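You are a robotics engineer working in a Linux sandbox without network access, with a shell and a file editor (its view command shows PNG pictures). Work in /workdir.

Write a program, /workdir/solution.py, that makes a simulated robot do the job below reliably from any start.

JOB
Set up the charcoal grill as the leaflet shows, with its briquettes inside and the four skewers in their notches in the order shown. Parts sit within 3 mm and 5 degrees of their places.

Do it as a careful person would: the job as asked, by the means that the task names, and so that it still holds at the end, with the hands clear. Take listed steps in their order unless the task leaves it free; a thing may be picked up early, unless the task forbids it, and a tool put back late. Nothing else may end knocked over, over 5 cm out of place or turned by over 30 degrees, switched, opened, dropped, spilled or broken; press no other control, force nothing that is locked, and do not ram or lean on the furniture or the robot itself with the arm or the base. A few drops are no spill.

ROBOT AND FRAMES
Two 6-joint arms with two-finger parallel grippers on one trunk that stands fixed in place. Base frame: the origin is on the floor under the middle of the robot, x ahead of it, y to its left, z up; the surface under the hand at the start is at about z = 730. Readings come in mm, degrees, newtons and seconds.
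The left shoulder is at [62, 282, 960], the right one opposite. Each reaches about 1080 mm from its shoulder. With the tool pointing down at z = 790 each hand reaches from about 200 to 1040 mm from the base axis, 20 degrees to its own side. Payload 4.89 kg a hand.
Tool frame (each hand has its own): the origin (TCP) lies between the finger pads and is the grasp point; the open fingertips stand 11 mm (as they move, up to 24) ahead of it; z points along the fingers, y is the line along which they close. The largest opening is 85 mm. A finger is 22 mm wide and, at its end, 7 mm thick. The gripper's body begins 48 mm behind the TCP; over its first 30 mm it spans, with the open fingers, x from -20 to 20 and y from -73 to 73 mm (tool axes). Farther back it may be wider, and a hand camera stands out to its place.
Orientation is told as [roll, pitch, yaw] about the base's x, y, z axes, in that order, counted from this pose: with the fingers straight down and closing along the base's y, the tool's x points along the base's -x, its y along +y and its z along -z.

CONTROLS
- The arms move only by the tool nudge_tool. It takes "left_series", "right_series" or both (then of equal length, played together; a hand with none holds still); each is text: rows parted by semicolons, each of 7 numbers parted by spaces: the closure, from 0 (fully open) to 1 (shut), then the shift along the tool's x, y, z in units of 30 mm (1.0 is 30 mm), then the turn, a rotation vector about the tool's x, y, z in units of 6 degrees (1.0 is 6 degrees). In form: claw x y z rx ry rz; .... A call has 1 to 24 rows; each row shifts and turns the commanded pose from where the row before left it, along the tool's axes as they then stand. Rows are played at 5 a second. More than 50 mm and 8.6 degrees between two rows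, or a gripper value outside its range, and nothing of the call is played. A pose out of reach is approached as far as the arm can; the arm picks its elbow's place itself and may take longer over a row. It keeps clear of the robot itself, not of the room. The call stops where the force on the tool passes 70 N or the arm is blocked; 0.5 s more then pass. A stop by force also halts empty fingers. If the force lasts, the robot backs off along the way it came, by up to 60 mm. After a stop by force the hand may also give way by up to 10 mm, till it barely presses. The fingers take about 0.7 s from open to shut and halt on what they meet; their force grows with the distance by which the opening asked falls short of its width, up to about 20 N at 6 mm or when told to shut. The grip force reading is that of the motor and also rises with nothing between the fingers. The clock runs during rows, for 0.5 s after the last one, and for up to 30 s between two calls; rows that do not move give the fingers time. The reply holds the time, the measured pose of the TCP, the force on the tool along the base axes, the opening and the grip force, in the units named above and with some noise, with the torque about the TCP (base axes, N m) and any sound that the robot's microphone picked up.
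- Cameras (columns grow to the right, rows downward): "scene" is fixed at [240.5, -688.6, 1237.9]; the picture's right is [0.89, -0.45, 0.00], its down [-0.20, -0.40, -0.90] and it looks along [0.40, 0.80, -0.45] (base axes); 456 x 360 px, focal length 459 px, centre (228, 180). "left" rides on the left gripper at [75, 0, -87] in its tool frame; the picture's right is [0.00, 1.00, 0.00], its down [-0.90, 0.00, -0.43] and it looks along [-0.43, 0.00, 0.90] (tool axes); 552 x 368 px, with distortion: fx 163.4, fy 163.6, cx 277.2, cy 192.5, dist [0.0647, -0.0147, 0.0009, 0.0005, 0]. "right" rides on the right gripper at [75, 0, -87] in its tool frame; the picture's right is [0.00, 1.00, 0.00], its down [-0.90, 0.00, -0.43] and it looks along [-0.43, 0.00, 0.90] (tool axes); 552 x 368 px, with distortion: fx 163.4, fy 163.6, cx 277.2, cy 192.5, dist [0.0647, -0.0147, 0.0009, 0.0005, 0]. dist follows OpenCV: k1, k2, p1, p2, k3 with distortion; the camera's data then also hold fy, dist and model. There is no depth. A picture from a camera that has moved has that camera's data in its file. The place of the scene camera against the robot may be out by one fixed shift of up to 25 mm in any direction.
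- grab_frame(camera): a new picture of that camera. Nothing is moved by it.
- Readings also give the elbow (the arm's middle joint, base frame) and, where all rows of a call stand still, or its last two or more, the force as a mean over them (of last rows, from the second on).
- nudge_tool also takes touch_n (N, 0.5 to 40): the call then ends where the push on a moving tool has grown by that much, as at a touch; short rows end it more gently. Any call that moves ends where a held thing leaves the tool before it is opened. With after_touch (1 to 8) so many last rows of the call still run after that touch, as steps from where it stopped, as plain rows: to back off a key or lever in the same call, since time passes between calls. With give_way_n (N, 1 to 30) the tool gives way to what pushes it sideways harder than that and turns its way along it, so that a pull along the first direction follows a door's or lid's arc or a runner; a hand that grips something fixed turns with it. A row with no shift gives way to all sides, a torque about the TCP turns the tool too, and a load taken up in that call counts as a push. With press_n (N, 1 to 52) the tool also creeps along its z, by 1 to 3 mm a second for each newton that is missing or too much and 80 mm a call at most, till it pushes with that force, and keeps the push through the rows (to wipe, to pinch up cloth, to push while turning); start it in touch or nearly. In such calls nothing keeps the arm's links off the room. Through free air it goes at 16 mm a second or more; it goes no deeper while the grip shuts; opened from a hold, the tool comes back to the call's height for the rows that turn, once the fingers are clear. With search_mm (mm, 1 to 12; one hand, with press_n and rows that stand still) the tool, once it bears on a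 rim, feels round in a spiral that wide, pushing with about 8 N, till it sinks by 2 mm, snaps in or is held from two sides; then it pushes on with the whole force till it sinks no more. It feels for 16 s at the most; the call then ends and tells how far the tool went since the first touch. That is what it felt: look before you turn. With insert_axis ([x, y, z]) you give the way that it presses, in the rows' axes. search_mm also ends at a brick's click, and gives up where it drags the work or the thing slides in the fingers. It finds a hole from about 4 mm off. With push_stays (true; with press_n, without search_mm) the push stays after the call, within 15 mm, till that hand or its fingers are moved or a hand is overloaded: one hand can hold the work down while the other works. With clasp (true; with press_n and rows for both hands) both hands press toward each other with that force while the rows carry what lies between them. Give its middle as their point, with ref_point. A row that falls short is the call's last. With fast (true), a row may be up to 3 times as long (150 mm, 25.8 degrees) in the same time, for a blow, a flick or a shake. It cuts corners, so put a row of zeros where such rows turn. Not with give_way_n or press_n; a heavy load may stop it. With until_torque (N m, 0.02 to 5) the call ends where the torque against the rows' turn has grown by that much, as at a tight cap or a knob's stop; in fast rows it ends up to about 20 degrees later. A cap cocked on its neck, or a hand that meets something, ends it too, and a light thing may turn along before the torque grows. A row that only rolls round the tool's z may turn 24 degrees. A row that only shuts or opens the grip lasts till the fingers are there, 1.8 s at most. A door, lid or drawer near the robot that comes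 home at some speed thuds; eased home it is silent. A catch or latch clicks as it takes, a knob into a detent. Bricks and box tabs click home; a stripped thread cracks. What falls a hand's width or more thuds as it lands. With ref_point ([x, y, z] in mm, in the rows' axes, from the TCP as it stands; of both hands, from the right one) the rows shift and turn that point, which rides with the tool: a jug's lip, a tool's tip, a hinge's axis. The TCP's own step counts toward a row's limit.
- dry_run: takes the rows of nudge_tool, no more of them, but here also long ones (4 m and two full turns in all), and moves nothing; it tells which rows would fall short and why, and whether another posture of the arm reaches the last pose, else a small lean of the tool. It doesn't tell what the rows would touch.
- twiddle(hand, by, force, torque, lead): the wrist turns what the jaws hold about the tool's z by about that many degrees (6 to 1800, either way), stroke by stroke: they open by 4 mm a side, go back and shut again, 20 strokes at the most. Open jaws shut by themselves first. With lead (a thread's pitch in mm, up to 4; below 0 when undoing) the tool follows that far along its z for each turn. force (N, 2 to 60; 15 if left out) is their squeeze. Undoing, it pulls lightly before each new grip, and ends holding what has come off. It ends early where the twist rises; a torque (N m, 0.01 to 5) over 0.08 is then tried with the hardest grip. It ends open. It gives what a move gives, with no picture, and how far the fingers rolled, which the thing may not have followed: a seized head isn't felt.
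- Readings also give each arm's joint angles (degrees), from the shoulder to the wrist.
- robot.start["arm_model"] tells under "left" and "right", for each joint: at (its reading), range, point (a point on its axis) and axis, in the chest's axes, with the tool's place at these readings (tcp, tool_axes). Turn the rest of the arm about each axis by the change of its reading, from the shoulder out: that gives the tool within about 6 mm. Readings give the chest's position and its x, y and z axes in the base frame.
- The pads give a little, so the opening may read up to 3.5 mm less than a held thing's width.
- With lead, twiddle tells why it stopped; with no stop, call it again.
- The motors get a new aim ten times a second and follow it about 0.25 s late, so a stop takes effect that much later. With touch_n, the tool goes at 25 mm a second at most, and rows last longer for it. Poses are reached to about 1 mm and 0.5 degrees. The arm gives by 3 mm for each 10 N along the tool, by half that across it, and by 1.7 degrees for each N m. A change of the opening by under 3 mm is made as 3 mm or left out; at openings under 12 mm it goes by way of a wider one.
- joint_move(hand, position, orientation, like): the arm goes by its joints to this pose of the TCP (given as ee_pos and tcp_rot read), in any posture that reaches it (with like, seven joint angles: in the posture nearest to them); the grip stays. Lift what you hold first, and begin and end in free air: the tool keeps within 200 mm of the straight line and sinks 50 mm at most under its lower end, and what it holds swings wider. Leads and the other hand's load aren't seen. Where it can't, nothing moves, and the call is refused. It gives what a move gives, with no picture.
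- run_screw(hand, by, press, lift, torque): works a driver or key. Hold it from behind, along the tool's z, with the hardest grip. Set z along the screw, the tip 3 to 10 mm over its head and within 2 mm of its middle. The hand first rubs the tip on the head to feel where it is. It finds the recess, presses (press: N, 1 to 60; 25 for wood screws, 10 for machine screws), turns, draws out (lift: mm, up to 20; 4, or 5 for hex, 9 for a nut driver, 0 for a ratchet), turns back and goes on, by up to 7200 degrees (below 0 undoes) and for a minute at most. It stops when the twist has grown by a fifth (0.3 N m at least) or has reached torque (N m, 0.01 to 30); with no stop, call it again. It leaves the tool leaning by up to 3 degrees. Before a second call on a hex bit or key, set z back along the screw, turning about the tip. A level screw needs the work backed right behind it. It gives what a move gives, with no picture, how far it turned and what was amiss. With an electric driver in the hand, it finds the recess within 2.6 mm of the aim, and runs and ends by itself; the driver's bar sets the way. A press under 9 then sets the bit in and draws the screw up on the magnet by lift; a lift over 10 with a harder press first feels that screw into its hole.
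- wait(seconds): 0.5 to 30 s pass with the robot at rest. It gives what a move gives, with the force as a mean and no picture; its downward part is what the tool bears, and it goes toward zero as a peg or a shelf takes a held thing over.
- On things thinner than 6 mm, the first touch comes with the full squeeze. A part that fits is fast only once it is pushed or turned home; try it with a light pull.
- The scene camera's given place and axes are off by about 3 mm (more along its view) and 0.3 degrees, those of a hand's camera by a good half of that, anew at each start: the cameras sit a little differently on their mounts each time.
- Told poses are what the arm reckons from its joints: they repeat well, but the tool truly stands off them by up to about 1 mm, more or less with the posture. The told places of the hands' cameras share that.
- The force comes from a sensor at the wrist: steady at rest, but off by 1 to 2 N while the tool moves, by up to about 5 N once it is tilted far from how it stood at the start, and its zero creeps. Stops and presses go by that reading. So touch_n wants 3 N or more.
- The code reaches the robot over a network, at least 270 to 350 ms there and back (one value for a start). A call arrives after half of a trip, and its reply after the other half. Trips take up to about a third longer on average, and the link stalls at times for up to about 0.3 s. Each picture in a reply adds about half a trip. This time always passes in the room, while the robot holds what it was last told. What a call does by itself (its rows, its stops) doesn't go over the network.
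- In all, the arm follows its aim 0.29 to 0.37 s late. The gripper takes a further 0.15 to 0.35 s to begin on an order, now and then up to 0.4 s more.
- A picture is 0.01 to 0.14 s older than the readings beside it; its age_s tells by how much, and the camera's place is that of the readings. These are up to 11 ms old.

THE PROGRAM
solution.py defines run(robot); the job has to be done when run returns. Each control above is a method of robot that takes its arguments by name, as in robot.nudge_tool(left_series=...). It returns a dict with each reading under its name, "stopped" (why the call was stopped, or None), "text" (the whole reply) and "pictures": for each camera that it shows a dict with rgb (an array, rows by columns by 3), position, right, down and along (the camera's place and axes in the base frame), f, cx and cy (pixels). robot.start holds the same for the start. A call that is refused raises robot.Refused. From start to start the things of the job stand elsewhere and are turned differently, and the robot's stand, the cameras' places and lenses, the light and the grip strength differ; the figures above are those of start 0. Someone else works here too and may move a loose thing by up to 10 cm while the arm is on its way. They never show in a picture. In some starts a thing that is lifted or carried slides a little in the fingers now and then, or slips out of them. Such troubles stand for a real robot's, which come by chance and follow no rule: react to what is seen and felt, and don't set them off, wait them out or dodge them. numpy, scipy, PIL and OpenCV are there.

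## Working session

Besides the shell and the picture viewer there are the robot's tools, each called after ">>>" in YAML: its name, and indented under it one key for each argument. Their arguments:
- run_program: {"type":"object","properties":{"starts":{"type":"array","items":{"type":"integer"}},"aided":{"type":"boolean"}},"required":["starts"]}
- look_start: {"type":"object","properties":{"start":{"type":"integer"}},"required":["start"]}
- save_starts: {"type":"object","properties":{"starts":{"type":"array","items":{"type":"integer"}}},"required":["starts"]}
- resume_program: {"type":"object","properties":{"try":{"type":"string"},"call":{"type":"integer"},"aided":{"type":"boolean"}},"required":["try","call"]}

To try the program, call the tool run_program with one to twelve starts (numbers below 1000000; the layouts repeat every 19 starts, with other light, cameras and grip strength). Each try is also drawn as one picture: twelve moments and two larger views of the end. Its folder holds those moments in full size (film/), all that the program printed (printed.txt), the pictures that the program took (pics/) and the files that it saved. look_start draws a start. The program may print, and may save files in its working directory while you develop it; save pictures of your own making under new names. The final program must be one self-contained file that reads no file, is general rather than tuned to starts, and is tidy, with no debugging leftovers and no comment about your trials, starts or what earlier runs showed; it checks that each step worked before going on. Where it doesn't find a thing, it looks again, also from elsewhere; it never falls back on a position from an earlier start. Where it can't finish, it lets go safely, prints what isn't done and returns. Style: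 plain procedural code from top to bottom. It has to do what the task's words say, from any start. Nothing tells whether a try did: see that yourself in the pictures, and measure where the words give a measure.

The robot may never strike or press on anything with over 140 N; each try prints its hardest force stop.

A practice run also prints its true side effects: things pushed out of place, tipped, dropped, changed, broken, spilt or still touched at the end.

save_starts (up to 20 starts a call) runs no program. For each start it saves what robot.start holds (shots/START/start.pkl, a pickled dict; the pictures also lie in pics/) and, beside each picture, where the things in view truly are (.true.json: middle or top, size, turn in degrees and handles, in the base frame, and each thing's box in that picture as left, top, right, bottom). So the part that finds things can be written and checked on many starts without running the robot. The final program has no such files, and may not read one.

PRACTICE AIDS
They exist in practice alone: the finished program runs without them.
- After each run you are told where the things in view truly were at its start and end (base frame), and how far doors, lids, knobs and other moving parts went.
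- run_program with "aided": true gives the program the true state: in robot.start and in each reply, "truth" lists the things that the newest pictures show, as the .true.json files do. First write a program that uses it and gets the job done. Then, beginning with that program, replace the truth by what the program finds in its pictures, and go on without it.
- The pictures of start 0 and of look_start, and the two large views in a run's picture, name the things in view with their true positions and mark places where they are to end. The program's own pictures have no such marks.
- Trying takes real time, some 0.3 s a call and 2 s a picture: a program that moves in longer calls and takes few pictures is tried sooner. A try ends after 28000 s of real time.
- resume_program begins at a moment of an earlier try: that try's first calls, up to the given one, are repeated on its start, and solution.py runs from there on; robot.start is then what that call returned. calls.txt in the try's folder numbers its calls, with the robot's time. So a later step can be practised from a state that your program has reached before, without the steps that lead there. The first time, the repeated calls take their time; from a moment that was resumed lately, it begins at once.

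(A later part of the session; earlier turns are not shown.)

>>> run_program:
  starts: [95,96,97,98,99,100,101,102,103,104]
  aided: true

```text
start 95: the program ran to its end; ended at 46 s after 32 calls; force stops 0; side effects: none; picture: runs/005_start95/film.png
truly, at the start (base frame, mm): grill base middle [573.0, 102.0, 781.0], turned -92.0 degrees; ash pan middle [435.0, 304.0, 739.0], turned 95.0 degrees; fire grate middle [583.0, 450.0, 740.0], turned 67.0 degrees; charcoal briquette middle [647.0, -148.0, 742.0], turned 74.0 degrees; charcoal briquette middle [755.0, 392.0, 742.0], turned 50.0 degrees; charcoal briquette middle [861.0, 439.0, 742.0], turned 138.0 degrees; charcoal briquette middle [791.0, 266.0, 742.0], turned 122.0 degrees; charcoal briquette middle [548.0, 268.0, 742.0], turned -115.0 degrees; long clay wall middle [725.0, 110.0, 773.0], turned -90.0 degrees; short clay wall middle [685.0, 170.0, 773.0], turned -90.0 degrees; long clay wall middle [765.0, 110.0, 773.0], turned -90.0 degrees; short clay wall middle [685.0, 50.0, 773.0], turned -90.0 degrees; notched rail middle [823.0, -93.0, 739.0], turned -97.0 degrees; notched rail middle [748.0, -230.0, 739.0], turned -94.0 degrees; tomato skewer middle [510.0, -230.0, 758.0], turned -77.0 degrees; shallot skewer middle [483.0, -109.0, 758.0], turned -77.0 degrees
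truly, at the end (base frame, mm): grill base middle [573.0, 102.0, 781.0], turned -92.0 degrees; ash pan middle [435.0, 304.0, 739.0], turned 95.0 degrees; fire grate middle [583.0, 450.0, 740.0], turned 67.0 degrees; charcoal briquette middle [647.0, -148.0, 742.0], turned 74.0 degrees; charcoal briquette middle [755.0, 392.0, 742.0], turned 50.0 degrees; charcoal briquette middle [861.0, 439.0, 742.0], turned 138.0 degrees; charcoal briquette middle [791.0, 266.0, 742.0], turned 122.0 degrees; charcoal briquette middle [548.0, 268.0, 742.0], turned -115.0 degrees; long clay wall middle [725.0, 110.0, 773.0], turned -90.0 degrees; short clay wall middle [685.0, 170.0, 773.0], turned -90.0 degrees; long clay wall middle [765.0, 110.0, 773.0], turned -90.0 degrees; short clay wall middle [685.0, 50.0, 773.0], turned -90.0 degrees; notched rail middle [823.0, -93.0, 739.0], turned -97.0 degrees; notched rail middle [748.0, -230.0, 739.0], turned -94.0 degrees; tomato skewer middle [510.0, -230.0, 758.0], turned -77.0 degrees; shallot skewer middle [483.0, -109.0, 758.0], turned -77.0 degrees
layout 0 (573, 102) [573.0, 102.0, 781.0]

start 96: the program ran to its end; ended at 46 s after 32 calls; force stops 0; side effects: none; picture: runs/005_start96/film.png
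truly, at the start (base frame, mm): grill base middle [524.0, 126.0, 781.0], turned -94.0 degrees; ash pan middle [388.0, 311.0, 739.0], turned -88.0 degrees; fire grate middle [524.0, 391.0, 740.0], turned -116.0 degrees; charcoal briquette middle [679.0, 447.0, 742.0], turned -2.0 degrees; charcoal briquette middle [842.0, 513.0, 742.0], turned 119.0 degrees; charcoal briquette middle [689.0, 334.0, 742.0], turned 142.0 degrees; charcoal briquette middle [721.0, 261.0, 742.0], turned 90.0 degrees; charcoal briquette middle [783.0, 151.0, 742.0], turned 114.0 degrees; long clay wall middle [675.0, 110.0, 773.0], turned -90.0 degrees; short clay wall middle [635.0, 170.0, 773.0], turned -90.0 degrees; long clay wall middle [715.0, 110.0, 773.0], turned -90.0 degrees; short clay wall middle [635.0, 50.0, 773.0], turned -90.0 degrees; notched rail middle [634.0, -149.0, 739.0], turned -91.0 degrees; notched rail middle [689.0, -178.0, 739.0], turned -82.0 degrees; tomato skewer middle [495.0, -229.0, 758.0], turned -75.0 degrees; shallot skewer middle [463.0, -109.0, 758.0], turned -75.0 degrees
truly, at the end (base frame, mm): grill base middle [524.0, 126.0, 781.0], turned -94.0 degrees; ash pan middle [388.0, 311.0, 739.0], turned -88.0 degrees; fire grate middle [524.0, 391.0, 740.0], turned -116.0 degrees; charcoal briquette middle [679.0, 447.0, 742.0], turned -2.0 degrees; charcoal briquette middle [842.0, 513.0, 742.0], turned 119.0 degrees; charcoal briquette middle [689.0, 334.0, 742.0], turned 142.0 degrees; charcoal briquette middle [721.0, 261.0, 742.0], turned 90.0 degrees; charcoal briquette middle [783.0, 151.0, 742.0], turned 114.0 degrees; long clay wall middle [675.0, 110.0, 773.0], turned -90.0 degrees; short clay wall middle [635.0, 170.0, 773.0],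 turned -90.0 degrees; long clay wall middle [715.0, 110.0, 773.0], turned -90.0 degrees; short clay wall middle [635.0, 50.0, 773.0], turned -90.0 degrees; notched rail middle [634.0, -149.0, 739.0], turned -91.0 degrees; notched rail middle [689.0, -178.0, 739.0], turned -82.0 degrees; tomato skewer middle [495.0, -229.0, 758.0], turned -75.0 degrees; shallot skewer middle [463.0, -109.0, 758.0], turned -75.0 degrees
layout 1 (524, 126) [524.0, 126.0, 781.0]

start 97: the program ran to its end; ended at 48 s after 32 calls; force stops 0; side effects: none; picture: runs/005_start97/film.png
truly, at the start (base frame, mm): grill base middle [563.0, 195.0, 781.0], turned -85.0 degrees; ash pan middle [477.0, 429.0, 739.0], turned -124.0 degrees; fire grate middle [617.0, 527.0, 740.0], turned -95.0 degrees; charcoal briquette middle [438.0, 274.0, 742.0], turned 33.0 degrees; charcoal briquette middle [880.0, 508.0, 742.0], turned -155.0 degrees; charcoal briquette middle [614.0, 388.0, 742.0], turned 42.0 degrees; charcoal briquette middle [820.0, 490.0, 742.0], turned 16.0 degrees; charcoal briquette middle [723.0, 477.0, 742.0], turned 67.0 degrees; long clay wall middle [752.0, 239.0, 773.0], turned -72.0 degrees; short clay wall middle [696.0, 284.0, 773.0], turned -72.0 degrees; long clay wall middle [791.0, 251.0, 773.0], turned -72.0 degrees; short clay wall middle [732.0, 169.0, 773.0], turned -72.0 degrees; notched rail middle [699.0, -111.0, 739.0], turned -79.0 degrees; notched rail middle [854.0, -139.0, 739.0], turned 88.0 degrees; tomato skewer middle [540.0, -151.0, 758.0], turned -64.0 degrees; shallot skewer middle [486.0, -40.0, 758.0], turned -64.0 degrees
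truly, at the end (base frame, mm): grill base middle [563.0, 195.0, 781.0], turned -85.0 degrees; ash pan middle [477.0, 429.0, 739.0], turned -124.0 degrees; fire grate middle [617.0, 527.0, 740.0], turned -95.0 degrees; charcoal briquette middle [438.0, 274.0, 742.0], turned 33.0 degrees; charcoal briquette middle [880.0, 508.0, 742.0], turned -155.0 degrees; charcoal briquette middle [614.0, 388.0, 742.0], turned 42.0 degrees; charcoal briquette middle [820.0, 490.0, 742.0], turned 16.0 degrees; charcoal briquette middle [723.0, 477.0, 742.0], turned 67.0 degrees; long clay wall middle [752.0, 239.0, 773.0], turned -72.0 degrees; short clay wall middle [696.0, 284.0, 773.0], turned -72.0 degrees; long clay wall middle [791.0, 251.0, 773.0], turned -72.0 degrees; short clay wall middle [732.0, 169.0, 773.0], turned -72.0 degrees; notched rail middle [699.0, -111.0, 739.0], turned -79.0 degrees; notched rail middle [854.0, -139.0, 739.0], turned 88.0 degrees; tomato skewer middle [540.0, -151.0, 758.0], turned -64.0 degrees; shallot skewer middle [486.0, -40.0, 758.0], turned -64.0 degrees
layout 2 (563, 195) [563.0, 195.0, 781.0]

start 98: the program ran to its end; ended at 48 s after 32 calls; force stops 0; side effects: none; picture: runs/005_start98/film.png
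truly, at the start (base frame, mm): grill base middle [659.0, 151.0, 781.0], turned 82.0 degrees; ash pan middle [596.0, 406.0, 739.0], turned 90.0 degrees; fire grate middle [715.0, 389.0, 740.0], turned -98.0 degrees; charcoal briquette middle [843.0, 529.0, 742.0], turned 136.0 degrees; charcoal briquette middle [832.0, 382.0, 742.0], turned 102.0 degrees; charcoal briquette middle [956.0, 196.0, 742.0], turned -168.0 degrees; charcoal briquette middle [933.0, 395.0, 742.0], turned -100.0 degrees; charcoal briquette middle [991.0, 540.0, 742.0], turned -41.0 degrees; long clay wall middle [847.0, 200.0, 773.0], turned -93.0 degrees; short clay wall middle [810.0, 262.0, 773.0], turned -93.0 degrees; long clay wall middle [887.0, 198.0, 773.0], turned -93.0 degrees; short clay wall middle [804.0, 142.0, 773.0], turned -93.0 degrees; notched rail middle [819.0, -123.0, 739.0], turned -103.0 degrees; notched rail middle [974.0, -144.0, 739.0], turned -79.0 degrees; tomato skewer middle [664.0, -140.0, 758.0], turned -91.0 degrees; shallot skewer middle [666.0, -16.0, 758.0], turned -91.0 degrees
truly, at the end (base frame, mm): grill base middle [659.0, 151.0, 781.0], turned 82.0 degrees; ash pan middle [596.0, 406.0, 739.0], turned 90.0 degrees; fire grate middle [715.0, 389.0, 740.0], turned -98.0 degrees; charcoal briquette middle [843.0, 529.0, 742.0], turned 136.0 degrees; charcoal briquette middle [832.0, 382.0, 742.0], turned 102.0 degrees; charcoal briquette middle [956.0, 196.0, 742.0], turned -168.0 degrees; charcoal briquette middle [933.0, 395.0, 742.0], turned -100.0 degrees; charcoal briquette middle [991.0, 540.0, 742.0], turned -41.0 degrees; long clay wall middle [847.0, 200.0, 773.0], turned -93.0 degrees; short clay wall middle [810.0, 262.0, 773.0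], turned -93.0 degrees; long clay wall middle [887.0, 198.0, 773.0], turned -93.0 degrees; short clay wall middle [804.0, 142.0, 773.0], turned -93.0 degrees; notched rail middle [819.0, -123.0, 739.0], turned -103.0 degrees; notched rail middle [974.0, -144.0, 739.0], turned -79.0 degrees; tomato skewer middle [664.0, -140.0, 758.0], turned -91.0 degrees; shallot skewer middle [666.0, -16.0, 758.0], turned -91.0 degrees
layout 3 (659, 151) [659.0, 151.0, 781.0]

start 99: the program ran to its end; ended at 49 s after 32 calls; force stops 0; side effects: none; picture: runs/005_start99/film.png
truly, at the start (base frame, mm): grill base middle [519.0, 124.0, 781.0], turned 23.0 degrees; ash pan middle [443.0, 396.0, 739.0], turned 93.0 degrees; fire grate middle [560.0, 349.0, 740.0], turned -103.0 degrees; charcoal briquette middle [795.0, 372.0, 742.0], turned 172.0 degrees; charcoal briquette middle [723.0, 359.0, 742.0], turned -22.0 degrees; charcoal briquette middle [696.0, 467.0, 742.0], turned 100.0 degrees; charcoal briquette middle [737.0, 274.0, 742.0], turned -106.0 degrees; charcoal briquette middle [649.0, 541.0, 742.0], turned -174.0 degrees; long clay wall middle [764.0, 96.0, 773.0], turned -92.0 degrees; short clay wall middle [726.0, 158.0, 773.0], turned -92.0 degrees; long clay wall middle [804.0, 95.0, 773.0], turned -92.0 degrees; short clay wall middle [722.0, 38.0, 773.0], turned -92.0 degrees; notched rail middle [685.0, -146.0, 739.0], turned -83.0 degrees; notched rail middle [836.0, -169.0, 739.0], turned -109.0 degrees; tomato skewer middle [553.0, -157.0, 758.0], turned -89.0 degrees; shallot skewer middle [550.0, -33.0, 758.0], turned -89.0 degrees
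truly, at the end (base frame, mm): grill base middle [519.0, 124.0, 781.0], turned 23.0 degrees; ash pan middle [443.0, 396.0, 739.0], turned 93.0 degrees; fire grate middle [560.0, 349.0, 740.0], turned -103.0 degrees; charcoal briquette middle [795.0, 372.0, 742.0], turned 172.0 degrees; charcoal briquette middle [723.0, 359.0, 742.0], turned -22.0 degrees; charcoal briquette middle [696.0, 467.0, 742.0], turned 100.0 degrees; charcoal briquette middle [737.0, 274.0, 742.0], turned -106.0 degrees; charcoal briquette middle [649.0, 541.0, 742.0], turned -174.0 degrees; long clay wall middle [764.0, 96.0, 773.0], turned -92.0 degrees; short clay wall middle [726.0, 158.0, 773.0], turned -92.0 degrees; long clay wall middle [804.0, 95.0, 773.0], turned -92.0 degrees; short clay wall middle [722.0, 38.0, 773.0], turned -92.0 degrees; notched rail middle [685.0, -146.0, 739.0], turned -83.0 degrees; notched rail middle [836.0, -169.0, 739.0], turned -109.0 degrees; tomato skewer middle [553.0, -157.0, 758.0], turned -89.0 degrees; shallot skewer middle [550.0, -33.0, 758.0], turned -89.0 degrees
layout 4 (519, 124) [519.0, 124.0, 781.0]

start 100: the program ran to its end; ended at 48 s after 32 calls; force stops 0; side effects: none; picture: runs/005_start100/film.png
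truly, at the start (base frame, mm): grill base middle [625.0, 128.0, 781.0], turned -93.0 degrees; ash pan middle [512.0, 478.0, 739.0], turned 106.0 degrees; fire grate middle [665.0, 366.0, 740.0], turned -90.0 degrees; charcoal briquette middle [499.0, 263.0, 742.0], turned -137.0 degrees; charcoal briquette middle [846.0, 513.0, 742.0], turned -12.0 degrees; charcoal briquette middle [764.0, 464.0, 742.0], turned 161.0 degrees; charcoal briquette middle [652.0, 539.0, 742.0], turned 109.0 degrees; charcoal briquette middle [837.0, 364.0, 742.0], turned -33.0 degrees; long clay wall middle [803.0, 200.0, 773.0], turned -82.0 degrees; short clay wall middle [756.0, 254.0, 773.0], turned -82.0 degrees; long clay wall middle [843.0, 205.0, 773.0], turned -82.0 degrees; short clay wall middle [772.0, 135.0, 773.0], turned -82.0 degrees; notched rail middle [878.0, -145.0, 739.0], turned 98.0 degrees; notched rail middle [741.0, -131.0, 739.0], turned 128.0 degrees; tomato skewer middle [528.0, -182.0, 758.0], turned -95.0 degrees; shallot skewer middle [539.0, -58.0, 758.0], turned -95.0 degrees
truly, at the end (base frame, mm): grill base middle [625.0, 128.0, 781.0], turned -93.0 degrees; ash pan middle [512.0, 478.0, 739.0], turned 106.0 degrees; fire grate middle [665.0, 366.0, 740.0], turned -90.0 degrees; charcoal briquette middle [499.0, 263.0, 742.0], turned -137.0 degrees; charcoal briquette middle [846.0, 513.0, 742.0], turned -12.0 degrees; charcoal briquette middle [764.0, 464.0, 742.0], turned 161.0 degrees; charcoal briquette middle [652.0, 539.0, 742.0], turned 109.0 degrees; charcoal briquette middle [837.0, 364.0, 742.0], turned -33.0 degrees; long clay wall middle [803.0, 200.0, 773.0], turned -82.0 degrees; short clay wall middle [756.0, 254.0, 773.0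], turned -82.0 degrees; long clay wall middle [843.0, 205.0, 773.0], turned -82.0 degrees; short clay wall middle [772.0, 135.0, 773.0], turned -82.0 degrees; notched rail middle [878.0, -145.0, 739.0], turned 98.0 degrees; notched rail middle [741.0, -131.0, 739.0], turned 128.0 degrees; tomato skewer middle [528.0, -182.0, 758.0], turned -95.0 degrees; shallot skewer middle [539.0, -58.0, 758.0], turned -95.0 degrees
layout 5 (625, 128) [625.0, 128.0, 781.0]

start 101: the program ran to its end; ended at 47 s after 32 calls; force stops 0; side effects: none; picture: runs/005_start101/film.png
truly, at the start (base frame, mm): grill base middle [683.0, 177.0, 781.0], turned -90.0 degrees; ash pan middle [556.0, 410.0, 739.0], turned -85.0 degrees; fire grate middle [663.0, 407.0, 740.0], turned -96.0 degrees; charcoal briquette middle [576.0, 90.0, 742.0], turned 158.0 degrees; charcoal briquette middle [541.0, 264.0, 742.0], turned -171.0 degrees; charcoal briquette middle [876.0, 471.0, 742.0], turned -110.0 degrees; charcoal briquette middle [649.0, 578.0, 742.0], turned -52.0 degrees; charcoal briquette middle [754.0, 543.0, 742.0], turned 0.0 degrees; long clay wall middle [861.0, 171.0, 773.0], turned -70.0 degrees; short clay wall middle [803.0, 213.0, 773.0], turned -70.0 degrees; long clay wall middle [898.0, 185.0, 773.0], turned -70.0 degrees; short clay wall middle [844.0, 101.0, 773.0], turned -70.0 degrees; notched rail middle [775.0, -87.0, 739.0], turned -88.0 degrees; notched rail middle [870.0, -144.0, 739.0], turned 63.0 degrees; tomato skewer middle [624.0, -176.0, 758.0], turned -79.0 degrees; shallot skewer middle [600.0, -54.0, 758.0], turned -79.0 degrees
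truly, at the end (base frame, mm): grill base middle [683.0, 177.0, 781.0], turned -90.0 degrees; ash pan middle [556.0, 410.0, 739.0], turned -85.0 degrees; fire grate middle [663.0, 407.0, 740.0], turned -96.0 degrees; charcoal briquette middle [576.0, 90.0, 742.0], turned 158.0 degrees; charcoal briquette middle [541.0, 264.0, 742.0], turned -171.0 degrees; charcoal briquette middle [876.0, 471.0, 742.0], turned -110.0 degrees; charcoal briquette middle [649.0, 578.0, 742.0], turned -52.0 degrees; charcoal briquette middle [754.0, 543.0, 742.0], turned 0.0 degrees; long clay wall middle [861.0, 171.0, 773.0], turned -70.0 degrees; short clay wall middle [803.0, 213.0, 773.0], turned -70.0 degrees; long clay wall middle [898.0, 185.0, 773.0], turned -70.0 degrees; short clay wall middle [844.0, 101.0, 773.0], turned -70.0 degrees; notched rail middle [775.0, -87.0, 739.0], turned -88.0 degrees; notched rail middle [870.0, -144.0, 739.0], turned 63.0 degrees; tomato skewer middle [624.0, -176.0, 758.0], turned -79.0 degrees; shallot skewer middle [600.0, -54.0, 758.0], turned -79.0 degrees
layout 6 (683, 177) [683.0, 177.0, 781.0]

start 102: the program ran to its end; ended at 51 s after 32 calls; force stops 0; side effects: none; picture: runs/005_start102/film.png
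truly, at the start (base frame, mm): grill base middle [573.0, 115.0, 781.0], turned -121.0 degrees; ash pan middle [547.0, 395.0, 739.0], turned 82.0 degrees; fire grate middle [666.0, 347.0, 740.0], turned -90.0 degrees; charcoal briquette middle [824.0, 368.0, 742.0], turned 60.0 degrees; charcoal briquette middle [827.0, 471.0, 742.0], turned -98.0 degrees; charcoal briquette middle [864.0, 266.0, 742.0], turned -33.0 degrees; charcoal briquette middle [783.0, 541.0, 742.0], turned 126.0 degrees; charcoal briquette middle [709.0, 509.0, 742.0], turned 29.0 degrees; long clay wall middle [821.0, 95.0, 773.0], turned -93.0 degrees; short clay wall middle [784.0, 157.0, 773.0], turned -93.0 degrees; long clay wall middle [861.0, 93.0, 773.0], turned -93.0 degrees; short clay wall middle [778.0, 37.0, 773.0], turned -93.0 degrees; notched rail middle [731.0, -125.0, 739.0], turned -90.0 degrees; notched rail middle [819.0, -161.0, 739.0], turned 110.0 degrees; tomato skewer middle [602.0, -232.0, 758.0], turned -98.0 degrees; shallot skewer middle [619.0, -110.0, 758.0], turned -98.0 degrees
truly, at the end (base frame, mm): grill base middle [573.0, 115.0, 781.0], turned -121.0 degrees; ash pan middle [547.0, 395.0, 739.0], turned 82.0 degrees; fire grate middle [666.0, 347.0, 740.0], turned -90.0 degrees; charcoal briquette middle [824.0, 368.0, 742.0], turned 60.0 degrees; charcoal briquette middle [827.0, 471.0, 742.0], turned -98.0 degrees; charcoal briquette middle [864.0, 266.0, 742.0], turned -33.0 degrees; charcoal briquette middle [783.0, 541.0, 742.0], turned 126.0 degrees; charcoal briquette middle [709.0, 509.0, 742.0], turned 29.0 degrees; long clay wall middle [821.0, 95.0, 773.0], turned -93.0 degrees; short clay wall middle [784.0, 157.0, 773.0], turned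 -93.0 degrees; long clay wall middle [861.0, 93.0, 773.0], turned -93.0 degrees; short clay wall middle [778.0, 37.0, 773.0], turned -93.0 degrees; notched rail middle [731.0, -125.0, 739.0], turned -90.0 degrees; notched rail middle [819.0, -161.0, 739.0], turned 110.0 degrees; tomato skewer middle [602.0, -232.0, 758.0], turned -98.0 degrees; shallot skewer middle [619.0, -110.0, 758.0], turned -98.0 degrees
layout 7 (573, 115) [573.0, 115.0, 781.0]

start 103: the program ran to its end; ended at 49 s after 32 calls; force stops 0; side effects: none; picture: runs/005_start103/film.png
truly, at the start (base frame, mm): grill base middle [516.0, 102.0, 781.0], turned -85.0 degrees; ash pan middle [383.0, 406.0, 739.0], turned -82.0 degrees; fire grate middle [496.0, 344.0, 740.0], turned -90.0 degrees; charcoal briquette middle [390.0, 115.0, 742.0], turned -70.0 degrees; charcoal briquette middle [770.0, 450.0, 742.0], turned 46.0 degrees; charcoal briquette middle [549.0, 494.0, 742.0], turned 36.0 degrees; charcoal briquette middle [629.0, 473.0, 742.0], turned -134.0 degrees; charcoal briquette middle [586.0, 308.0, 742.0], turned 147.0 degrees; long clay wall middle [708.0, 109.0, 773.0], turned -72.0 degrees; short clay wall middle [652.0, 155.0, 773.0], turned -72.0 degrees; long clay wall middle [746.0, 122.0, 773.0], turned -72.0 degrees; short clay wall middle [688.0, 40.0, 773.0], turned -72.0 degrees; notched rail middle [596.0, -183.0, 739.0], turned -78.0 degrees; notched rail middle [700.0, -182.0, 739.0], turned 104.0 degrees; tomato skewer middle [423.0, -208.0, 758.0], turned -87.0 degrees; shallot skewer middle [416.0, -84.0, 758.0], turned -87.0 degrees
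truly, at the end (base frame, mm): grill base middle [516.0, 102.0, 781.0], turned -85.0 degrees; ash pan middle [383.0, 406.0, 739.0], turned -82.0 degrees; fire grate middle [496.0, 344.0, 740.0], turned -90.0 degrees; charcoal briquette middle [390.0, 115.0, 742.0], turned -70.0 degrees; charcoal briquette middle [770.0, 450.0, 742.0], turned 46.0 degrees; charcoal briquette middle [549.0, 494.0, 742.0], turned 36.0 degrees; charcoal briquette middle [629.0, 473.0, 742.0], turned -134.0 degrees; charcoal briquette middle [586.0, 308.0, 742.0], turned 147.0 degrees; long clay wall middle [708.0, 109.0, 773.0], turned -72.0 degrees; short clay wall middle [652.0, 155.0, 773.0], turned -72.0 degrees; long clay wall middle [746.0, 122.0, 773.0], turned -72.0 degrees; short clay wall middle [688.0, 40.0, 773.0], turned -72.0 degrees; notched rail middle [596.0, -183.0, 739.0], turned -78.0 degrees; notched rail middle [700.0, -182.0, 739.0], turned 104.0 degrees; tomato skewer middle [423.0, -208.0, 758.0], turned -87.0 degrees; shallot skewer middle [416.0, -84.0, 758.0], turned -87.0 degrees
layout 8 (516, 102) [516.0, 102.0, 781.0]

start 104: the program ran to its end; ended at 50 s after 32 calls; force stops 0; side effects: none; picture: runs/005_start104/film.png
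truly, at the start (base frame, mm): grill base middle [514.0, 174.0, 781.0], turned -94.0 degrees; ash pan middle [453.0, 400.0, 739.0], turned 94.0 degrees; fire grate middle [573.0, 402.0, 740.0], turned -91.0 degrees; charcoal briquette middle [705.0, 314.0, 742.0], turned -135.0 degrees; charcoal briquette middle [845.0, 415.0, 742.0], turned -122.0 degrees; charcoal briquette middle [656.0, 408.0, 742.0], turned -147.0 degrees; charcoal briquette middle [733.0, 458.0, 742.0], turned 170.0 degrees; charcoal briquette middle [729.0, 573.0, 742.0], turned -114.0 degrees; long clay wall middle [707.0, 136.0, 773.0], turned -82.0 degrees; short clay wall middle [658.0, 190.0, 773.0], turned -82.0 degrees; long clay wall middle [746.0, 142.0, 773.0], turned -82.0 degrees; short clay wall middle [676.0, 71.0, 773.0], turned -82.0 degrees; notched rail middle [738.0, -167.0, 739.0], turned -100.0 degrees; notched rail middle [675.0, -175.0, 739.0], turned 93.0 degrees; tomato skewer middle [487.0, -171.0, 758.0], turned -105.0 degrees; shallot skewer middle [519.0, -51.0, 758.0], turned -105.0 degrees
truly, at the end (base frame, mm): grill base middle [514.0, 174.0, 781.0], turned -94.0 degrees; ash pan middle [453.0, 400.0, 739.0], turned 94.0 degrees; fire grate middle [573.0, 402.0, 740.0], turned -91.0 degrees; charcoal briquette middle [705.0, 314.0, 742.0], turned -135.0 degrees; charcoal briquette middle [845.0, 415.0, 742.0], turned -122.0 degrees; charcoal briquette middle [656.0, 408.0, 742.0], turned -147.0 degrees; charcoal briquette middle [733.0, 458.0, 742.0], turned 170.0 degrees; charcoal briquette middle [729.0, 573.0, 742.0], turned -114.0 degrees; long clay wall middle [707.0, 136.0, 773.0], turned -82.0 degrees; short clay wall middle [658.0, 190.0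, 773.0], turned -82.0 degrees; long clay wall middle [746.0, 142.0, 773.0], turned -82.0 degrees; short clay wall middle [676.0, 71.0, 773.0], turned -82.0 degrees; notched rail middle [738.0, -167.0, 739.0], turned -100.0 degrees; notched rail middle [675.0, -175.0, 739.0], turned 93.0 degrees; tomato skewer middle [487.0, -171.0, 758.0], turned -105.0 degrees; shallot skewer middle [519.0, -51.0, 758.0], turned -105.0 degrees
layout 9 (514, 174) [514.0, 174.0, 781.0]
```

```bash
ls /workdir/runs
```

```text
002_start1
003_start0
004_start11
005_start100
005_start101
005_start102
005_start103
005_start104
005_start95
005_start96
005_start97
005_start98
005_start99
```

>>> run_program:
  starts: [105,106,107,108,109,110,111,112,113]
  aided: true

```text
start 105: the program ran to its end; ended at 46 s after 32 calls; force stops 0; side effects: none; picture: runs/006_start105/film.png
truly, at the start (base frame, mm): grill base middle [618.0, 103.0, 781.0], turned -91.0 degrees; ash pan middle [511.0, 380.0, 739.0], turned 105.0 degrees; fire grate middle [696.0, 342.0, 740.0], turned -127.0 degrees; charcoal briquette middle [840.0, 431.0, 742.0], turned 142.0 degrees; charcoal briquette middle [893.0, 55.0, 742.0], turned 70.0 degrees; charcoal briquette middle [744.0, 535.0, 742.0], turned -134.0 degrees; charcoal briquette middle [620.0, 527.0, 742.0], turned -148.0 degrees; charcoal briquette middle [843.0, 346.0, 742.0], turned -102.0 degrees; long clay wall middle [777.0, 94.0, 773.0], turned -92.0 degrees; short clay wall middle [739.0, 155.0, 773.0], turned -92.0 degrees; long clay wall middle [817.0, 92.0, 773.0], turned -92.0 degrees; short clay wall middle [735.0, 35.0, 773.0], turned -92.0 degrees; notched rail middle [726.0, -190.0, 739.0],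 turned -109.0 degrees; notched rail middle [822.0, -217.0, 739.0], turned -102.0 degrees; tomato skewer middle [548.0, -194.0, 758.0], turned -86.0 degrees; shallot skewer middle [539.0, -70.0, 758.0], turned -86.0 degrees
truly, at the end (base frame, mm): grill base middle [618.0, 103.0, 781.0], turned -91.0 degrees; ash pan middle [511.0, 380.0, 739.0], turned 105.0 degrees; fire grate middle [696.0, 342.0, 740.0], turned -127.0 degrees; charcoal briquette middle [840.0, 431.0, 742.0], turned 142.0 degrees; charcoal briquette middle [893.0, 55.0, 742.0], turned 70.0 degrees; charcoal briquette middle [744.0, 535.0, 742.0], turned -134.0 degrees; charcoal briquette middle [620.0, 527.0, 742.0], turned -148.0 degrees; charcoal briquette middle [843.0, 346.0, 742.0], turned -102.0 degrees; long clay wall middle [777.0, 94.0, 773.0], turned -92.0 degrees; short clay wall middle [739.0, 155.0, 773.0], turned -92.0 degrees; long clay wall middle [817.0, 92.0, 773.0], turned -92.0 degrees; short clay wall middle [735.0, 35.0, 773.0], turned -92.0 degrees; notched rail middle [726.0, -190.0, 739.0], turned -109.0 degrees; notched rail middle [822.0, -217.0, 739.0], turned -102.0 degrees; tomato skewer middle [548.0, -194.0, 758.0], turned -86.0 degrees; shallot skewer middle [539.0, -70.0, 758.0], turned -86.0 degrees
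layout 10 (618, 103) [618.0, 103.0, 781.0]

start 106: the program ran to its end; ended at 49 s after 32 calls; force stops 0; side effects: none; picture: runs/006_start106/film.png
truly, at the start (base frame, mm): grill base middle [522.0, 157.0, 781.0], turned -95.0 degrees; ash pan middle [434.0, 373.0, 739.0], turned 33.0 degrees; fire grate middle [578.0, 381.0, 740.0], turned -90.0 degrees; charcoal briquette middle [690.0, 484.0, 742.0], turned -6.0 degrees; charcoal briquette middle [705.0, 368.0, 742.0], turned -50.0 degrees; charcoal briquette middle [485.0, 524.0, 742.0], turned -155.0 degrees; charcoal briquette middle [621.0, 592.0, 742.0], turned 165.0 degrees; charcoal briquette middle [791.0, 495.0, 742.0], turned -136.0 degrees; long clay wall middle [675.0, 160.0, 773.0], turned -90.0 degrees; short clay wall middle [635.0, 220.0, 773.0], turned -90.0 degrees; long clay wall middle [715.0, 160.0, 773.0], turned -90.0 degrees; short clay wall middle [635.0, 100.0, 773.0], turned -90.0 degrees; notched rail middle [615.0, -117.0, 739.0], turned -86.0 degrees; notched rail middle [693.0, -75.0, 739.0], turned -75.0 degrees; tomato skewer middle [497.0, -157.0, 758.0], turned -89.0 degrees; shallot skewer middle [494.0, -33.0, 758.0], turned -89.0 degrees
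truly, at the end (base frame, mm): grill base middle [522.0, 157.0, 781.0], turned -95.0 degrees; ash pan middle [434.0, 373.0, 739.0], turned 33.0 degrees; fire grate middle [578.0, 381.0, 740.0], turned -90.0 degrees; charcoal briquette middle [690.0, 484.0, 742.0], turned -6.0 degrees; charcoal briquette middle [705.0, 368.0, 742.0], turned -50.0 degrees; charcoal briquette middle [485.0, 524.0, 742.0], turned -155.0 degrees; charcoal briquette middle [621.0, 592.0, 742.0], turned 165.0 degrees; charcoal briquette middle [791.0, 495.0, 742.0], turned -136.0 degrees; long clay wall middle [675.0, 160.0, 773.0], turned -90.0 degrees; short clay wall middle [635.0, 220.0, 773.0], turned -90.0 degrees; long clay wall middle [715.0, 160.0, 773.0], turned -90.0 degrees; short clay wall middle [635.0, 100.0, 773.0], turned -90.0 degrees; notched rail middle [615.0, -117.0, 739.0], turned -86.0 degrees; notched rail middle [693.0, -75.0, 739.0], turned -75.0 degrees; tomato skewer middle [497.0, -157.0, 758.0], turned -89.0 degrees; shallot skewer middle [494.0, -33.0, 758.0], turned -89.0 degrees
layout 11 (522, 157) [522.0, 157.0, 781.0]

start 107: the program ran to its end; ended at 47 s after 32 calls; force stops 0; side effects: none; picture: runs/006_start107/film.png
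truly, at the start (base frame, mm): grill base middle [528.0, 200.0, 781.0], turned -93.0 degrees; ash pan middle [411.0, 433.0, 739.0], turned -78.0 degrees; fire grate middle [654.0, 440.0, 740.0], turned 1.0 degrees; charcoal briquette middle [419.0, 281.0, 742.0], turned 7.0 degrees; charcoal briquette middle [737.0, 544.0, 742.0], turned -78.0 degrees; charcoal briquette middle [496.0, 571.0, 742.0], turned 160.0 degrees; charcoal briquette middle [766.0, 592.0, 742.0], turned 89.0 degrees; charcoal briquette middle [594.0, 555.0, 742.0], turned -65.0 degrees; long clay wall middle [675.0, 210.0, 773.0], turned -90.0 degrees; short clay wall middle [635.0, 270.0, 773.0], turned -90.0 degrees; long clay wall middle [715.0, 210.0, 773.0], turned -90.0 degrees; short clay wall middle [635.0, 150.0, 773.0], turned -90.0 degrees; notched rail middle [803.0, 61.0, 739.0], turned 88.0 degrees; notched rail middle [723.0, -36.0, 739.0], turned -85.0 degrees; tomato skewer middle [589.0, -130.0, 758.0], turned -93.0 degrees; shallot skewer middle [596.0, -6.0, 758.0], turned -93.0 degrees
truly, at the end (base frame, mm): grill base middle [528.0, 200.0, 781.0], turned -93.0 degrees; ash pan middle [411.0, 433.0, 739.0], turned -78.0 degrees; fire grate middle [654.0, 440.0, 740.0], turned 1.0 degrees; charcoal briquette middle [419.0, 281.0, 742.0], turned 7.0 degrees; charcoal briquette middle [737.0, 544.0, 742.0], turned -78.0 degrees; charcoal briquette middle [496.0, 571.0, 742.0], turned 160.0 degrees; charcoal briquette middle [766.0, 592.0, 742.0], turned 89.0 degrees; charcoal briquette middle [594.0, 555.0, 742.0], turned -65.0 degrees; long clay wall middle [675.0, 210.0, 773.0], turned -90.0 degrees; short clay wall middle [635.0, 270.0, 773.0], turned -90.0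 degrees; long clay wall middle [715.0, 210.0, 773.0], turned -90.0 degrees; short clay wall middle [635.0, 150.0, 773.0], turned -90.0 degrees; notched rail middle [803.0, 61.0, 739.0], turned 88.0 degrees; notched rail middle [723.0, -36.0, 739.0], turned -85.0 degrees; tomato skewer middle [589.0, -130.0, 758.0], turned -93.0 degrees; shallot skewer middle [596.0, -6.0, 758.0], turned -93.0 degrees
layout 12 (528, 200) [528.0, 200.0, 781.0]

start 108: the program ran to its end; ended at 51 s after 32 calls; force stops 0; side effects: none; picture: runs/006_start108/film.png
truly, at the start (base frame, mm): grill base middle [613.0, 122.0, 781.0], turned -91.0 degrees; ash pan middle [541.0, 299.0, 739.0], turned -177.0 degrees; fire grate middle [659.0, 463.0, 740.0], turned 175.0 degrees; charcoal briquette middle [496.0, 208.0, 742.0], turned -81.0 degrees; charcoal briquette middle [883.0, 511.0, 742.0], turned 119.0 degrees; charcoal briquette middle [755.0, 316.0, 742.0], turned 59.0 degrees; charcoal briquette middle [884.0, 321.0, 742.0], turned 164.0 degrees; charcoal briquette middle [678.0, 302.0, 742.0], turned -120.0 degrees; long clay wall middle [805.0, 95.0, 773.0], turned -87.0 degrees; short clay wall middle [761.0, 152.0, 773.0], turned -87.0 degrees; long clay wall middle [845.0, 97.0, 773.0], turned -87.0 degrees; short clay wall middle [769.0, 32.0, 773.0], turned -87.0 degrees; notched rail middle [742.0, -183.0, 739.0], turned -87.0 degrees; notched rail middle [816.0, -227.0, 739.0], turned -98.0 degrees; tomato skewer middle [563.0, -192.0, 758.0], turned -96.0 degrees; shallot skewer middle [577.0, -68.0, 758.0], turned -96.0 degrees
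truly, at the end (base frame, mm): grill base middle [613.0, 122.0, 781.0], turned -91.0 degrees; ash pan middle [541.0, 299.0, 739.0], turned -177.0 degrees; fire grate middle [659.0, 463.0, 740.0], turned 175.0 degrees; charcoal briquette middle [496.0, 208.0, 742.0], turned -81.0 degrees; charcoal briquette middle [883.0, 511.0, 742.0], turned 119.0 degrees; charcoal briquette middle [755.0, 316.0, 742.0], turned 59.0 degrees; charcoal briquette middle [884.0, 321.0, 742.0], turned 164.0 degrees; charcoal briquette middle [678.0, 302.0, 742.0], turned -120.0 degrees; long clay wall middle [805.0, 95.0, 773.0], turned -87.0 degrees; short clay wall middle [761.0, 152.0, 773.0], turned -87.0 degrees; long clay wall middle [845.0, 97.0, 773.0], turned -87.0 degrees; short clay wall middle [769.0, 32.0, 773.0], turned -87.0 degrees; notched rail middle [742.0, -183.0, 739.0], turned -87.0 degrees; notched rail middle [816.0, -227.0, 739.0], turned -98.0 degrees; tomato skewer middle [563.0, -192.0, 758.0], turned -96.0 degrees; shallot skewer middle [577.0, -68.0, 758.0], turned -96.0 degrees
layout 13 (613, 122) [613.0, 122.0, 781.0]

start 109: the program ran to its end; ended at 47 s after 32 calls; force stops 0; side effects: none; picture: runs/006_start109/film.png
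truly, at the start (base frame, mm): grill base middle [501.0, 163.0, 781.0], turned -93.0 degrees; ash pan middle [401.0, 444.0, 739.0], turned -100.0 degrees; fire grate middle [565.0, 399.0, 740.0], turned -89.0 degrees; charcoal briquette middle [758.0, 188.0, 742.0], turned 143.0 degrees; charcoal briquette middle [665.0, 457.0, 742.0], turned 15.0 degrees; charcoal briquette middle [553.0, 539.0, 742.0], turned 164.0 degrees; charcoal briquette middle [710.0, 355.0, 742.0], turned 152.0 degrees; charcoal briquette middle [737.0, 478.0, 742.0], turned -117.0 degrees; long clay wall middle [656.0, 171.0, 773.0], turned -91.0 degrees; short clay wall middle [617.0, 232.0, 773.0], turned -91.0 degrees; long clay wall middle [696.0, 171.0, 773.0], turned -91.0 degrees; short clay wall middle [616.0, 112.0, 773.0], turned -91.0 degrees; notched rail middle [632.0, -137.0, 739.0], turned -89.0 degrees; notched rail middle [729.0, -113.0, 739.0], turned -72.0 degrees; tomato skewer middle [475.0, -170.0, 758.0], turned -69.0 degrees; shallot skewer middle [430.0, -55.0, 758.0], turned -69.0 degrees
truly, at the end (base frame, mm): grill base middle [501.0, 163.0, 781.0], turned -93.0 degrees; ash pan middle [401.0, 444.0, 739.0], turned -100.0 degrees; fire grate middle [565.0, 399.0, 740.0], turned -89.0 degrees; charcoal briquette middle [665.0, 457.0, 742.0], turned 15.0 degrees; charcoal briquette middle [553.0, 539.0, 742.0], turned 164.0 degrees; charcoal briquette middle [710.0, 355.0, 742.0], turned 152.0 degrees; charcoal briquette middle [737.0, 478.0, 742.0], turned -117.0 degrees; long clay wall middle [656.0, 171.0, 773.0], turned -91.0 degrees; short clay wall middle [617.0, 232.0, 773.0], turned -91.0 degrees; long clay wall middle [696.0, 171.0, 773.0],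 turned -91.0 degrees; short clay wall middle [616.0, 112.0, 773.0], turned -91.0 degrees; notched rail middle [632.0, -137.0, 739.0], turned -89.0 degrees; notched rail middle [729.0, -113.0, 739.0], turned -72.0 degrees; tomato skewer middle [475.0, -170.0, 758.0], turned -69.0 degrees; shallot skewer middle [430.0, -55.0, 758.0], turned -69.0 degrees; garlic skewer middle [498.0, -229.0, 758.0], turned -69.0 degrees
layout 14 (501, 163) [501.0, 163.0, 781.0]

start 110: the program ran to its end; ended at 51 s after 32 calls; force stops 0; side effects: none; picture: runs/006_start110/film.png
truly, at the start (base frame, mm): grill base middle [586.0, 317.0, 781.0], turned -87.0 degrees; ash pan middle [545.0, 554.0, 739.0], turned -77.0 degrees; fire grate middle [697.0, 542.0, 740.0], turned -102.0 degrees; charcoal briquette middle [801.0, 496.0, 742.0], turned 86.0 degrees; charcoal briquette middle [725.0, 723.0, 742.0], turned 133.0 degrees; charcoal briquette middle [868.0, 538.0, 742.0], turned -12.0 degrees; charcoal briquette middle [594.0, 719.0, 742.0], turned -61.0 degrees; charcoal briquette middle [900.0, 700.0, 742.0], turned 167.0 degrees; long clay wall middle [761.0, 287.0, 773.0], turned -94.0 degrees; short clay wall middle [725.0, 349.0, 773.0], turned -94.0 degrees; long clay wall middle [801.0, 284.0, 773.0], turned -94.0 degrees; short clay wall middle [717.0, 230.0, 773.0], turned -94.0 degrees; notched rail middle [846.0, -5.0, 739.0], turned 168.0 degrees; notched rail middle [869.0, 176.0, 739.0], turned 93.0 degrees; tomato skewer middle [573.0, 23.0, 758.0], turned -93.0 degrees; shallot skewer middle [580.0, 147.0, 758.0], turned -93.0 degrees
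truly, at the end (base frame, mm): grill base middle [586.0, 317.0, 781.0], turned -87.0 degrees; ash pan middle [545.0, 554.0, 739.0], turned -77.0 degrees; fire grate middle [697.0, 542.0, 740.0], turned -102.0 degrees; charcoal briquette middle [801.0, 496.0, 742.0], turned 86.0 degrees; charcoal briquette middle [725.0, 723.0, 742.0], turned 133.0 degrees; charcoal briquette middle [868.0, 538.0, 742.0], turned -12.0 degrees; charcoal briquette middle [594.0, 719.0, 742.0], turned -61.0 degrees; charcoal briquette middle [900.0, 700.0, 742.0], turned 167.0 degrees; long clay wall middle [761.0, 287.0, 773.0], turned -94.0 degrees; short clay wall middle [725.0, 349.0, 773.0], turned -94.0 degrees; long clay wall middle [801.0, 284.0, 773.0], turned -94.0 degrees; short clay wall middle [717.0, 230.0, 773.0], turned -94.0 degrees; notched rail middle [846.0, -5.0, 739.0], turned 168.0 degrees; notched rail middle [869.0, 176.0, 739.0], turned 93.0 degrees; tomato skewer middle [573.0, 23.0, 758.0], turned -93.0 degrees; shallot skewer middle [580.0, 147.0, 758.0], turned -93.0 degrees
layout 15 (586, 317) [586.0, 317.0, 781.0]

start 111: the program ran to its end; ended at 48 s after 32 calls; force stops 0; side effects: none; picture: runs/006_start111/film.png
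truly, at the start (base frame, mm): grill base middle [669.0, 100.0, 781.0], turned -89.0 degrees; ash pan middle [610.0, 321.0, 739.0], turned 103.0 degrees; fire grate middle [741.0, 364.0, 740.0], turned -88.0 degrees; charcoal briquette middle [827.0, 403.0, 742.0], turned -47.0 degrees; charcoal briquette middle [897.0, 318.0, 742.0], turned -173.0 degrees; charcoal briquette middle [624.0, 495.0, 742.0], turned 134.0 degrees; charcoal briquette middle [930.0, 504.0, 742.0], turned 91.0 degrees; charcoal briquette middle [829.0, 480.0, 742.0], turned -78.0 degrees; long clay wall middle [831.0, 95.0, 773.0], turned -94.0 degrees; short clay wall middle [795.0, 158.0, 773.0], turned -94.0 degrees; long clay wall middle [871.0, 92.0, 773.0], turned -94.0 degrees; short clay wall middle [787.0, 38.0, 773.0], turned -94.0 degrees; notched rail middle [777.0, -193.0, 739.0], turned -89.0 degrees; notched rail middle [958.0, -159.0, 739.0], turned -74.0 degrees; tomato skewer middle [641.0, -227.0, 758.0], turned -73.0 degrees; shallot skewer middle [604.0, -108.0, 758.0], turned -73.0 degrees
truly, at the end (base frame, mm): grill base middle [669.0, 100.0, 781.0], turned -89.0 degrees; ash pan middle [610.0, 321.0, 739.0], turned 103.0 degrees; fire grate middle [741.0, 364.0, 740.0], turned -88.0 degrees; charcoal briquette middle [827.0, 403.0, 742.0], turned -47.0 degrees; charcoal briquette middle [897.0, 318.0, 742.0], turned -173.0 degrees; charcoal briquette middle [624.0, 495.0, 742.0], turned 134.0 degrees; charcoal briquette middle [930.0, 504.0, 742.0], turned 91.0 degrees; charcoal briquette middle [829.0, 480.0, 742.0], turned -78.0 degrees; long clay wall middle [831.0, 95.0, 773.0], turned -94.0 degrees; short clay wall middle [795.0, 158.0, 773.0],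 turned -94.0 degrees; long clay wall middle [871.0, 92.0, 773.0], turned -94.0 degrees; short clay wall middle [787.0, 38.0, 773.0], turned -94.0 degrees; notched rail middle [777.0, -193.0, 739.0], turned -89.0 degrees; notched rail middle [958.0, -159.0, 739.0], turned -74.0 degrees; tomato skewer middle [641.0, -227.0, 758.0], turned -73.0 degrees; shallot skewer middle [604.0, -108.0, 758.0], turned -73.0 degrees
layout 16 (669, 100) [669.0, 100.0, 781.0]

start 112: the program ran to its end; ended at 47 s after 32 calls; force stops 0; side effects: none; picture: runs/006_start112/film.png
truly, at the start (base frame, mm): grill base middle [670.0, 107.0, 781.0], turned -89.0 degrees; ash pan middle [597.0, 405.0, 739.0], turned 75.0 degrees; fire grate middle [803.0, 499.0, 740.0], turned 151.0 degrees; charcoal briquette middle [710.0, 341.0, 742.0], turned -71.0 degrees; charcoal briquette middle [817.0, 326.0, 742.0], turned -126.0 degrees; charcoal briquette middle [700.0, 265.0, 742.0], turned -108.0 degrees; charcoal briquette middle [886.0, 350.0, 742.0], turned -174.0 degrees; charcoal briquette middle [916.0, 168.0, 742.0], turned -176.0 degrees; long clay wall middle [825.0, 110.0, 773.0], turned -90.0 degrees; short clay wall middle [785.0, 170.0, 773.0], turned -90.0 degrees; long clay wall middle [865.0, 110.0, 773.0], turned -90.0 degrees; short clay wall middle [785.0, 50.0, 773.0], turned -90.0 degrees; notched rail middle [785.0, -145.0, 739.0], turned -90.0 degrees; notched rail middle [852.0, -174.0, 739.0], turned -84.0 degrees; tomato skewer middle [671.0, -193.0, 758.0], turned -92.0 degrees; shallot skewer middle [675.0, -69.0, 758.0], turned -92.0 degrees
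truly, at the end (base frame, mm): grill base middle [670.0, 107.0, 781.0], turned -89.0 degrees; ash pan middle [597.0, 405.0, 739.0], turned 75.0 degrees; fire grate middle [803.0, 499.0, 740.0], turned 151.0 degrees; charcoal briquette middle [710.0, 341.0, 742.0], turned -71.0 degrees; charcoal briquette middle [817.0, 326.0, 742.0], turned -126.0 degrees; charcoal briquette middle [700.0, 265.0, 742.0], turned -108.0 degrees; charcoal briquette middle [886.0, 350.0, 742.0], turned -174.0 degrees; long clay wall middle [825.0, 110.0, 773.0], turned -90.0 degrees; short clay wall middle [785.0, 170.0, 773.0], turned -90.0 degrees; long clay wall middle [865.0, 110.0, 773.0], turned -90.0 degrees; short clay wall middle [785.0, 50.0, 773.0], turned -90.0 degrees; notched rail middle [785.0, -145.0, 739.0], turned -90.0 degrees; notched rail middle [852.0, -174.0, 739.0], turned -84.0 degrees; tomato skewer middle [671.0, -193.0, 758.0], turned -92.0 degrees; shallot skewer middle [675.0, -69.0, 758.0], turned -92.0 degrees; garlic skewer middle [670.0, -256.0, 758.0], turned -92.0 degrees
layout 17 (670, 107) [670.0, 107.0, 781.0]

start 113: the program ran to its end; ended at 51 s after 32 calls; force stops 0; side effects: none; picture: runs/006_start113/film.png
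truly, at the start (base frame, mm): grill base middle [655.0, 216.0, 781.0], turned -77.0 degrees; ash pan middle [605.0, 445.0, 739.0], turned -90.0 degrees; fire grate middle [773.0, 473.0, 740.0], turned -115.0 degrees; charcoal briquette middle [515.0, 401.0, 742.0], turned 95.0 degrees; charcoal briquette middle [893.0, 452.0, 742.0], turned 47.0 degrees; charcoal briquette middle [536.0, 584.0, 742.0], turned -27.0 degrees; charcoal briquette middle [608.0, 607.0, 742.0], turned -67.0 degrees; charcoal briquette middle [820.0, 642.0, 742.0], turned -146.0 degrees; long clay wall middle [859.0, 199.0, 773.0], turned -100.0 degrees; short clay wall middle [831.0, 266.0, 773.0], turned -100.0 degrees; long clay wall middle [899.0, 192.0, 773.0], turned -100.0 degrees; short clay wall middle [809.0, 147.0, 773.0], turned -100.0 degrees; notched rail middle [768.0, -55.0, 739.0], turned -85.0 degrees; notched rail middle [880.0, -86.0, 739.0], turned -103.0 degrees; tomato skewer middle [596.0, -116.0, 758.0], turned -96.0 degrees; shallot skewer middle [609.0, 7.0, 758.0], turned -96.0 degrees
truly, at the end (base frame, mm): grill base middle [655.0, 216.0, 781.0], turned -77.0 degrees; ash pan middle [605.0, 445.0, 739.0], turned -90.0 degrees; fire grate middle [773.0, 473.0, 740.0], turned -115.0 degrees; charcoal briquette middle [515.0, 401.0, 742.0], turned 95.0 degrees; charcoal briquette middle [893.0, 452.0, 742.0], turned 47.0 degrees; charcoal briquette middle [536.0, 584.0, 742.0], turned -27.0 degrees; charcoal briquette middle [608.0, 607.0, 742.0], turned -67.0 degrees; charcoal briquette middle [820.0, 642.0, 742.0], turned -146.0 degrees; long clay wall middle [859.0, 199.0, 773.0], turned -100.0 degrees; short clay wall middle [831.0, 266.0, 773.0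], turned -100.0 degrees; long clay wall middle [899.0, 192.0, 773.0], turned -100.0 degrees; short clay wall middle [809.0, 147.0, 773.0], turned -100.0 degrees; notched rail middle [768.0, -55.0, 739.0], turned -85.0 degrees; notched rail middle [880.0, -86.0, 739.0], turned -103.0 degrees; tomato skewer middle [596.0, -116.0, 758.0], turned -96.0 degrees; shallot skewer middle [609.0, 7.0, 758.0], turned -96.0 degrees
layout 18 (655, 216) [655.0, 216.0, 781.0]
```

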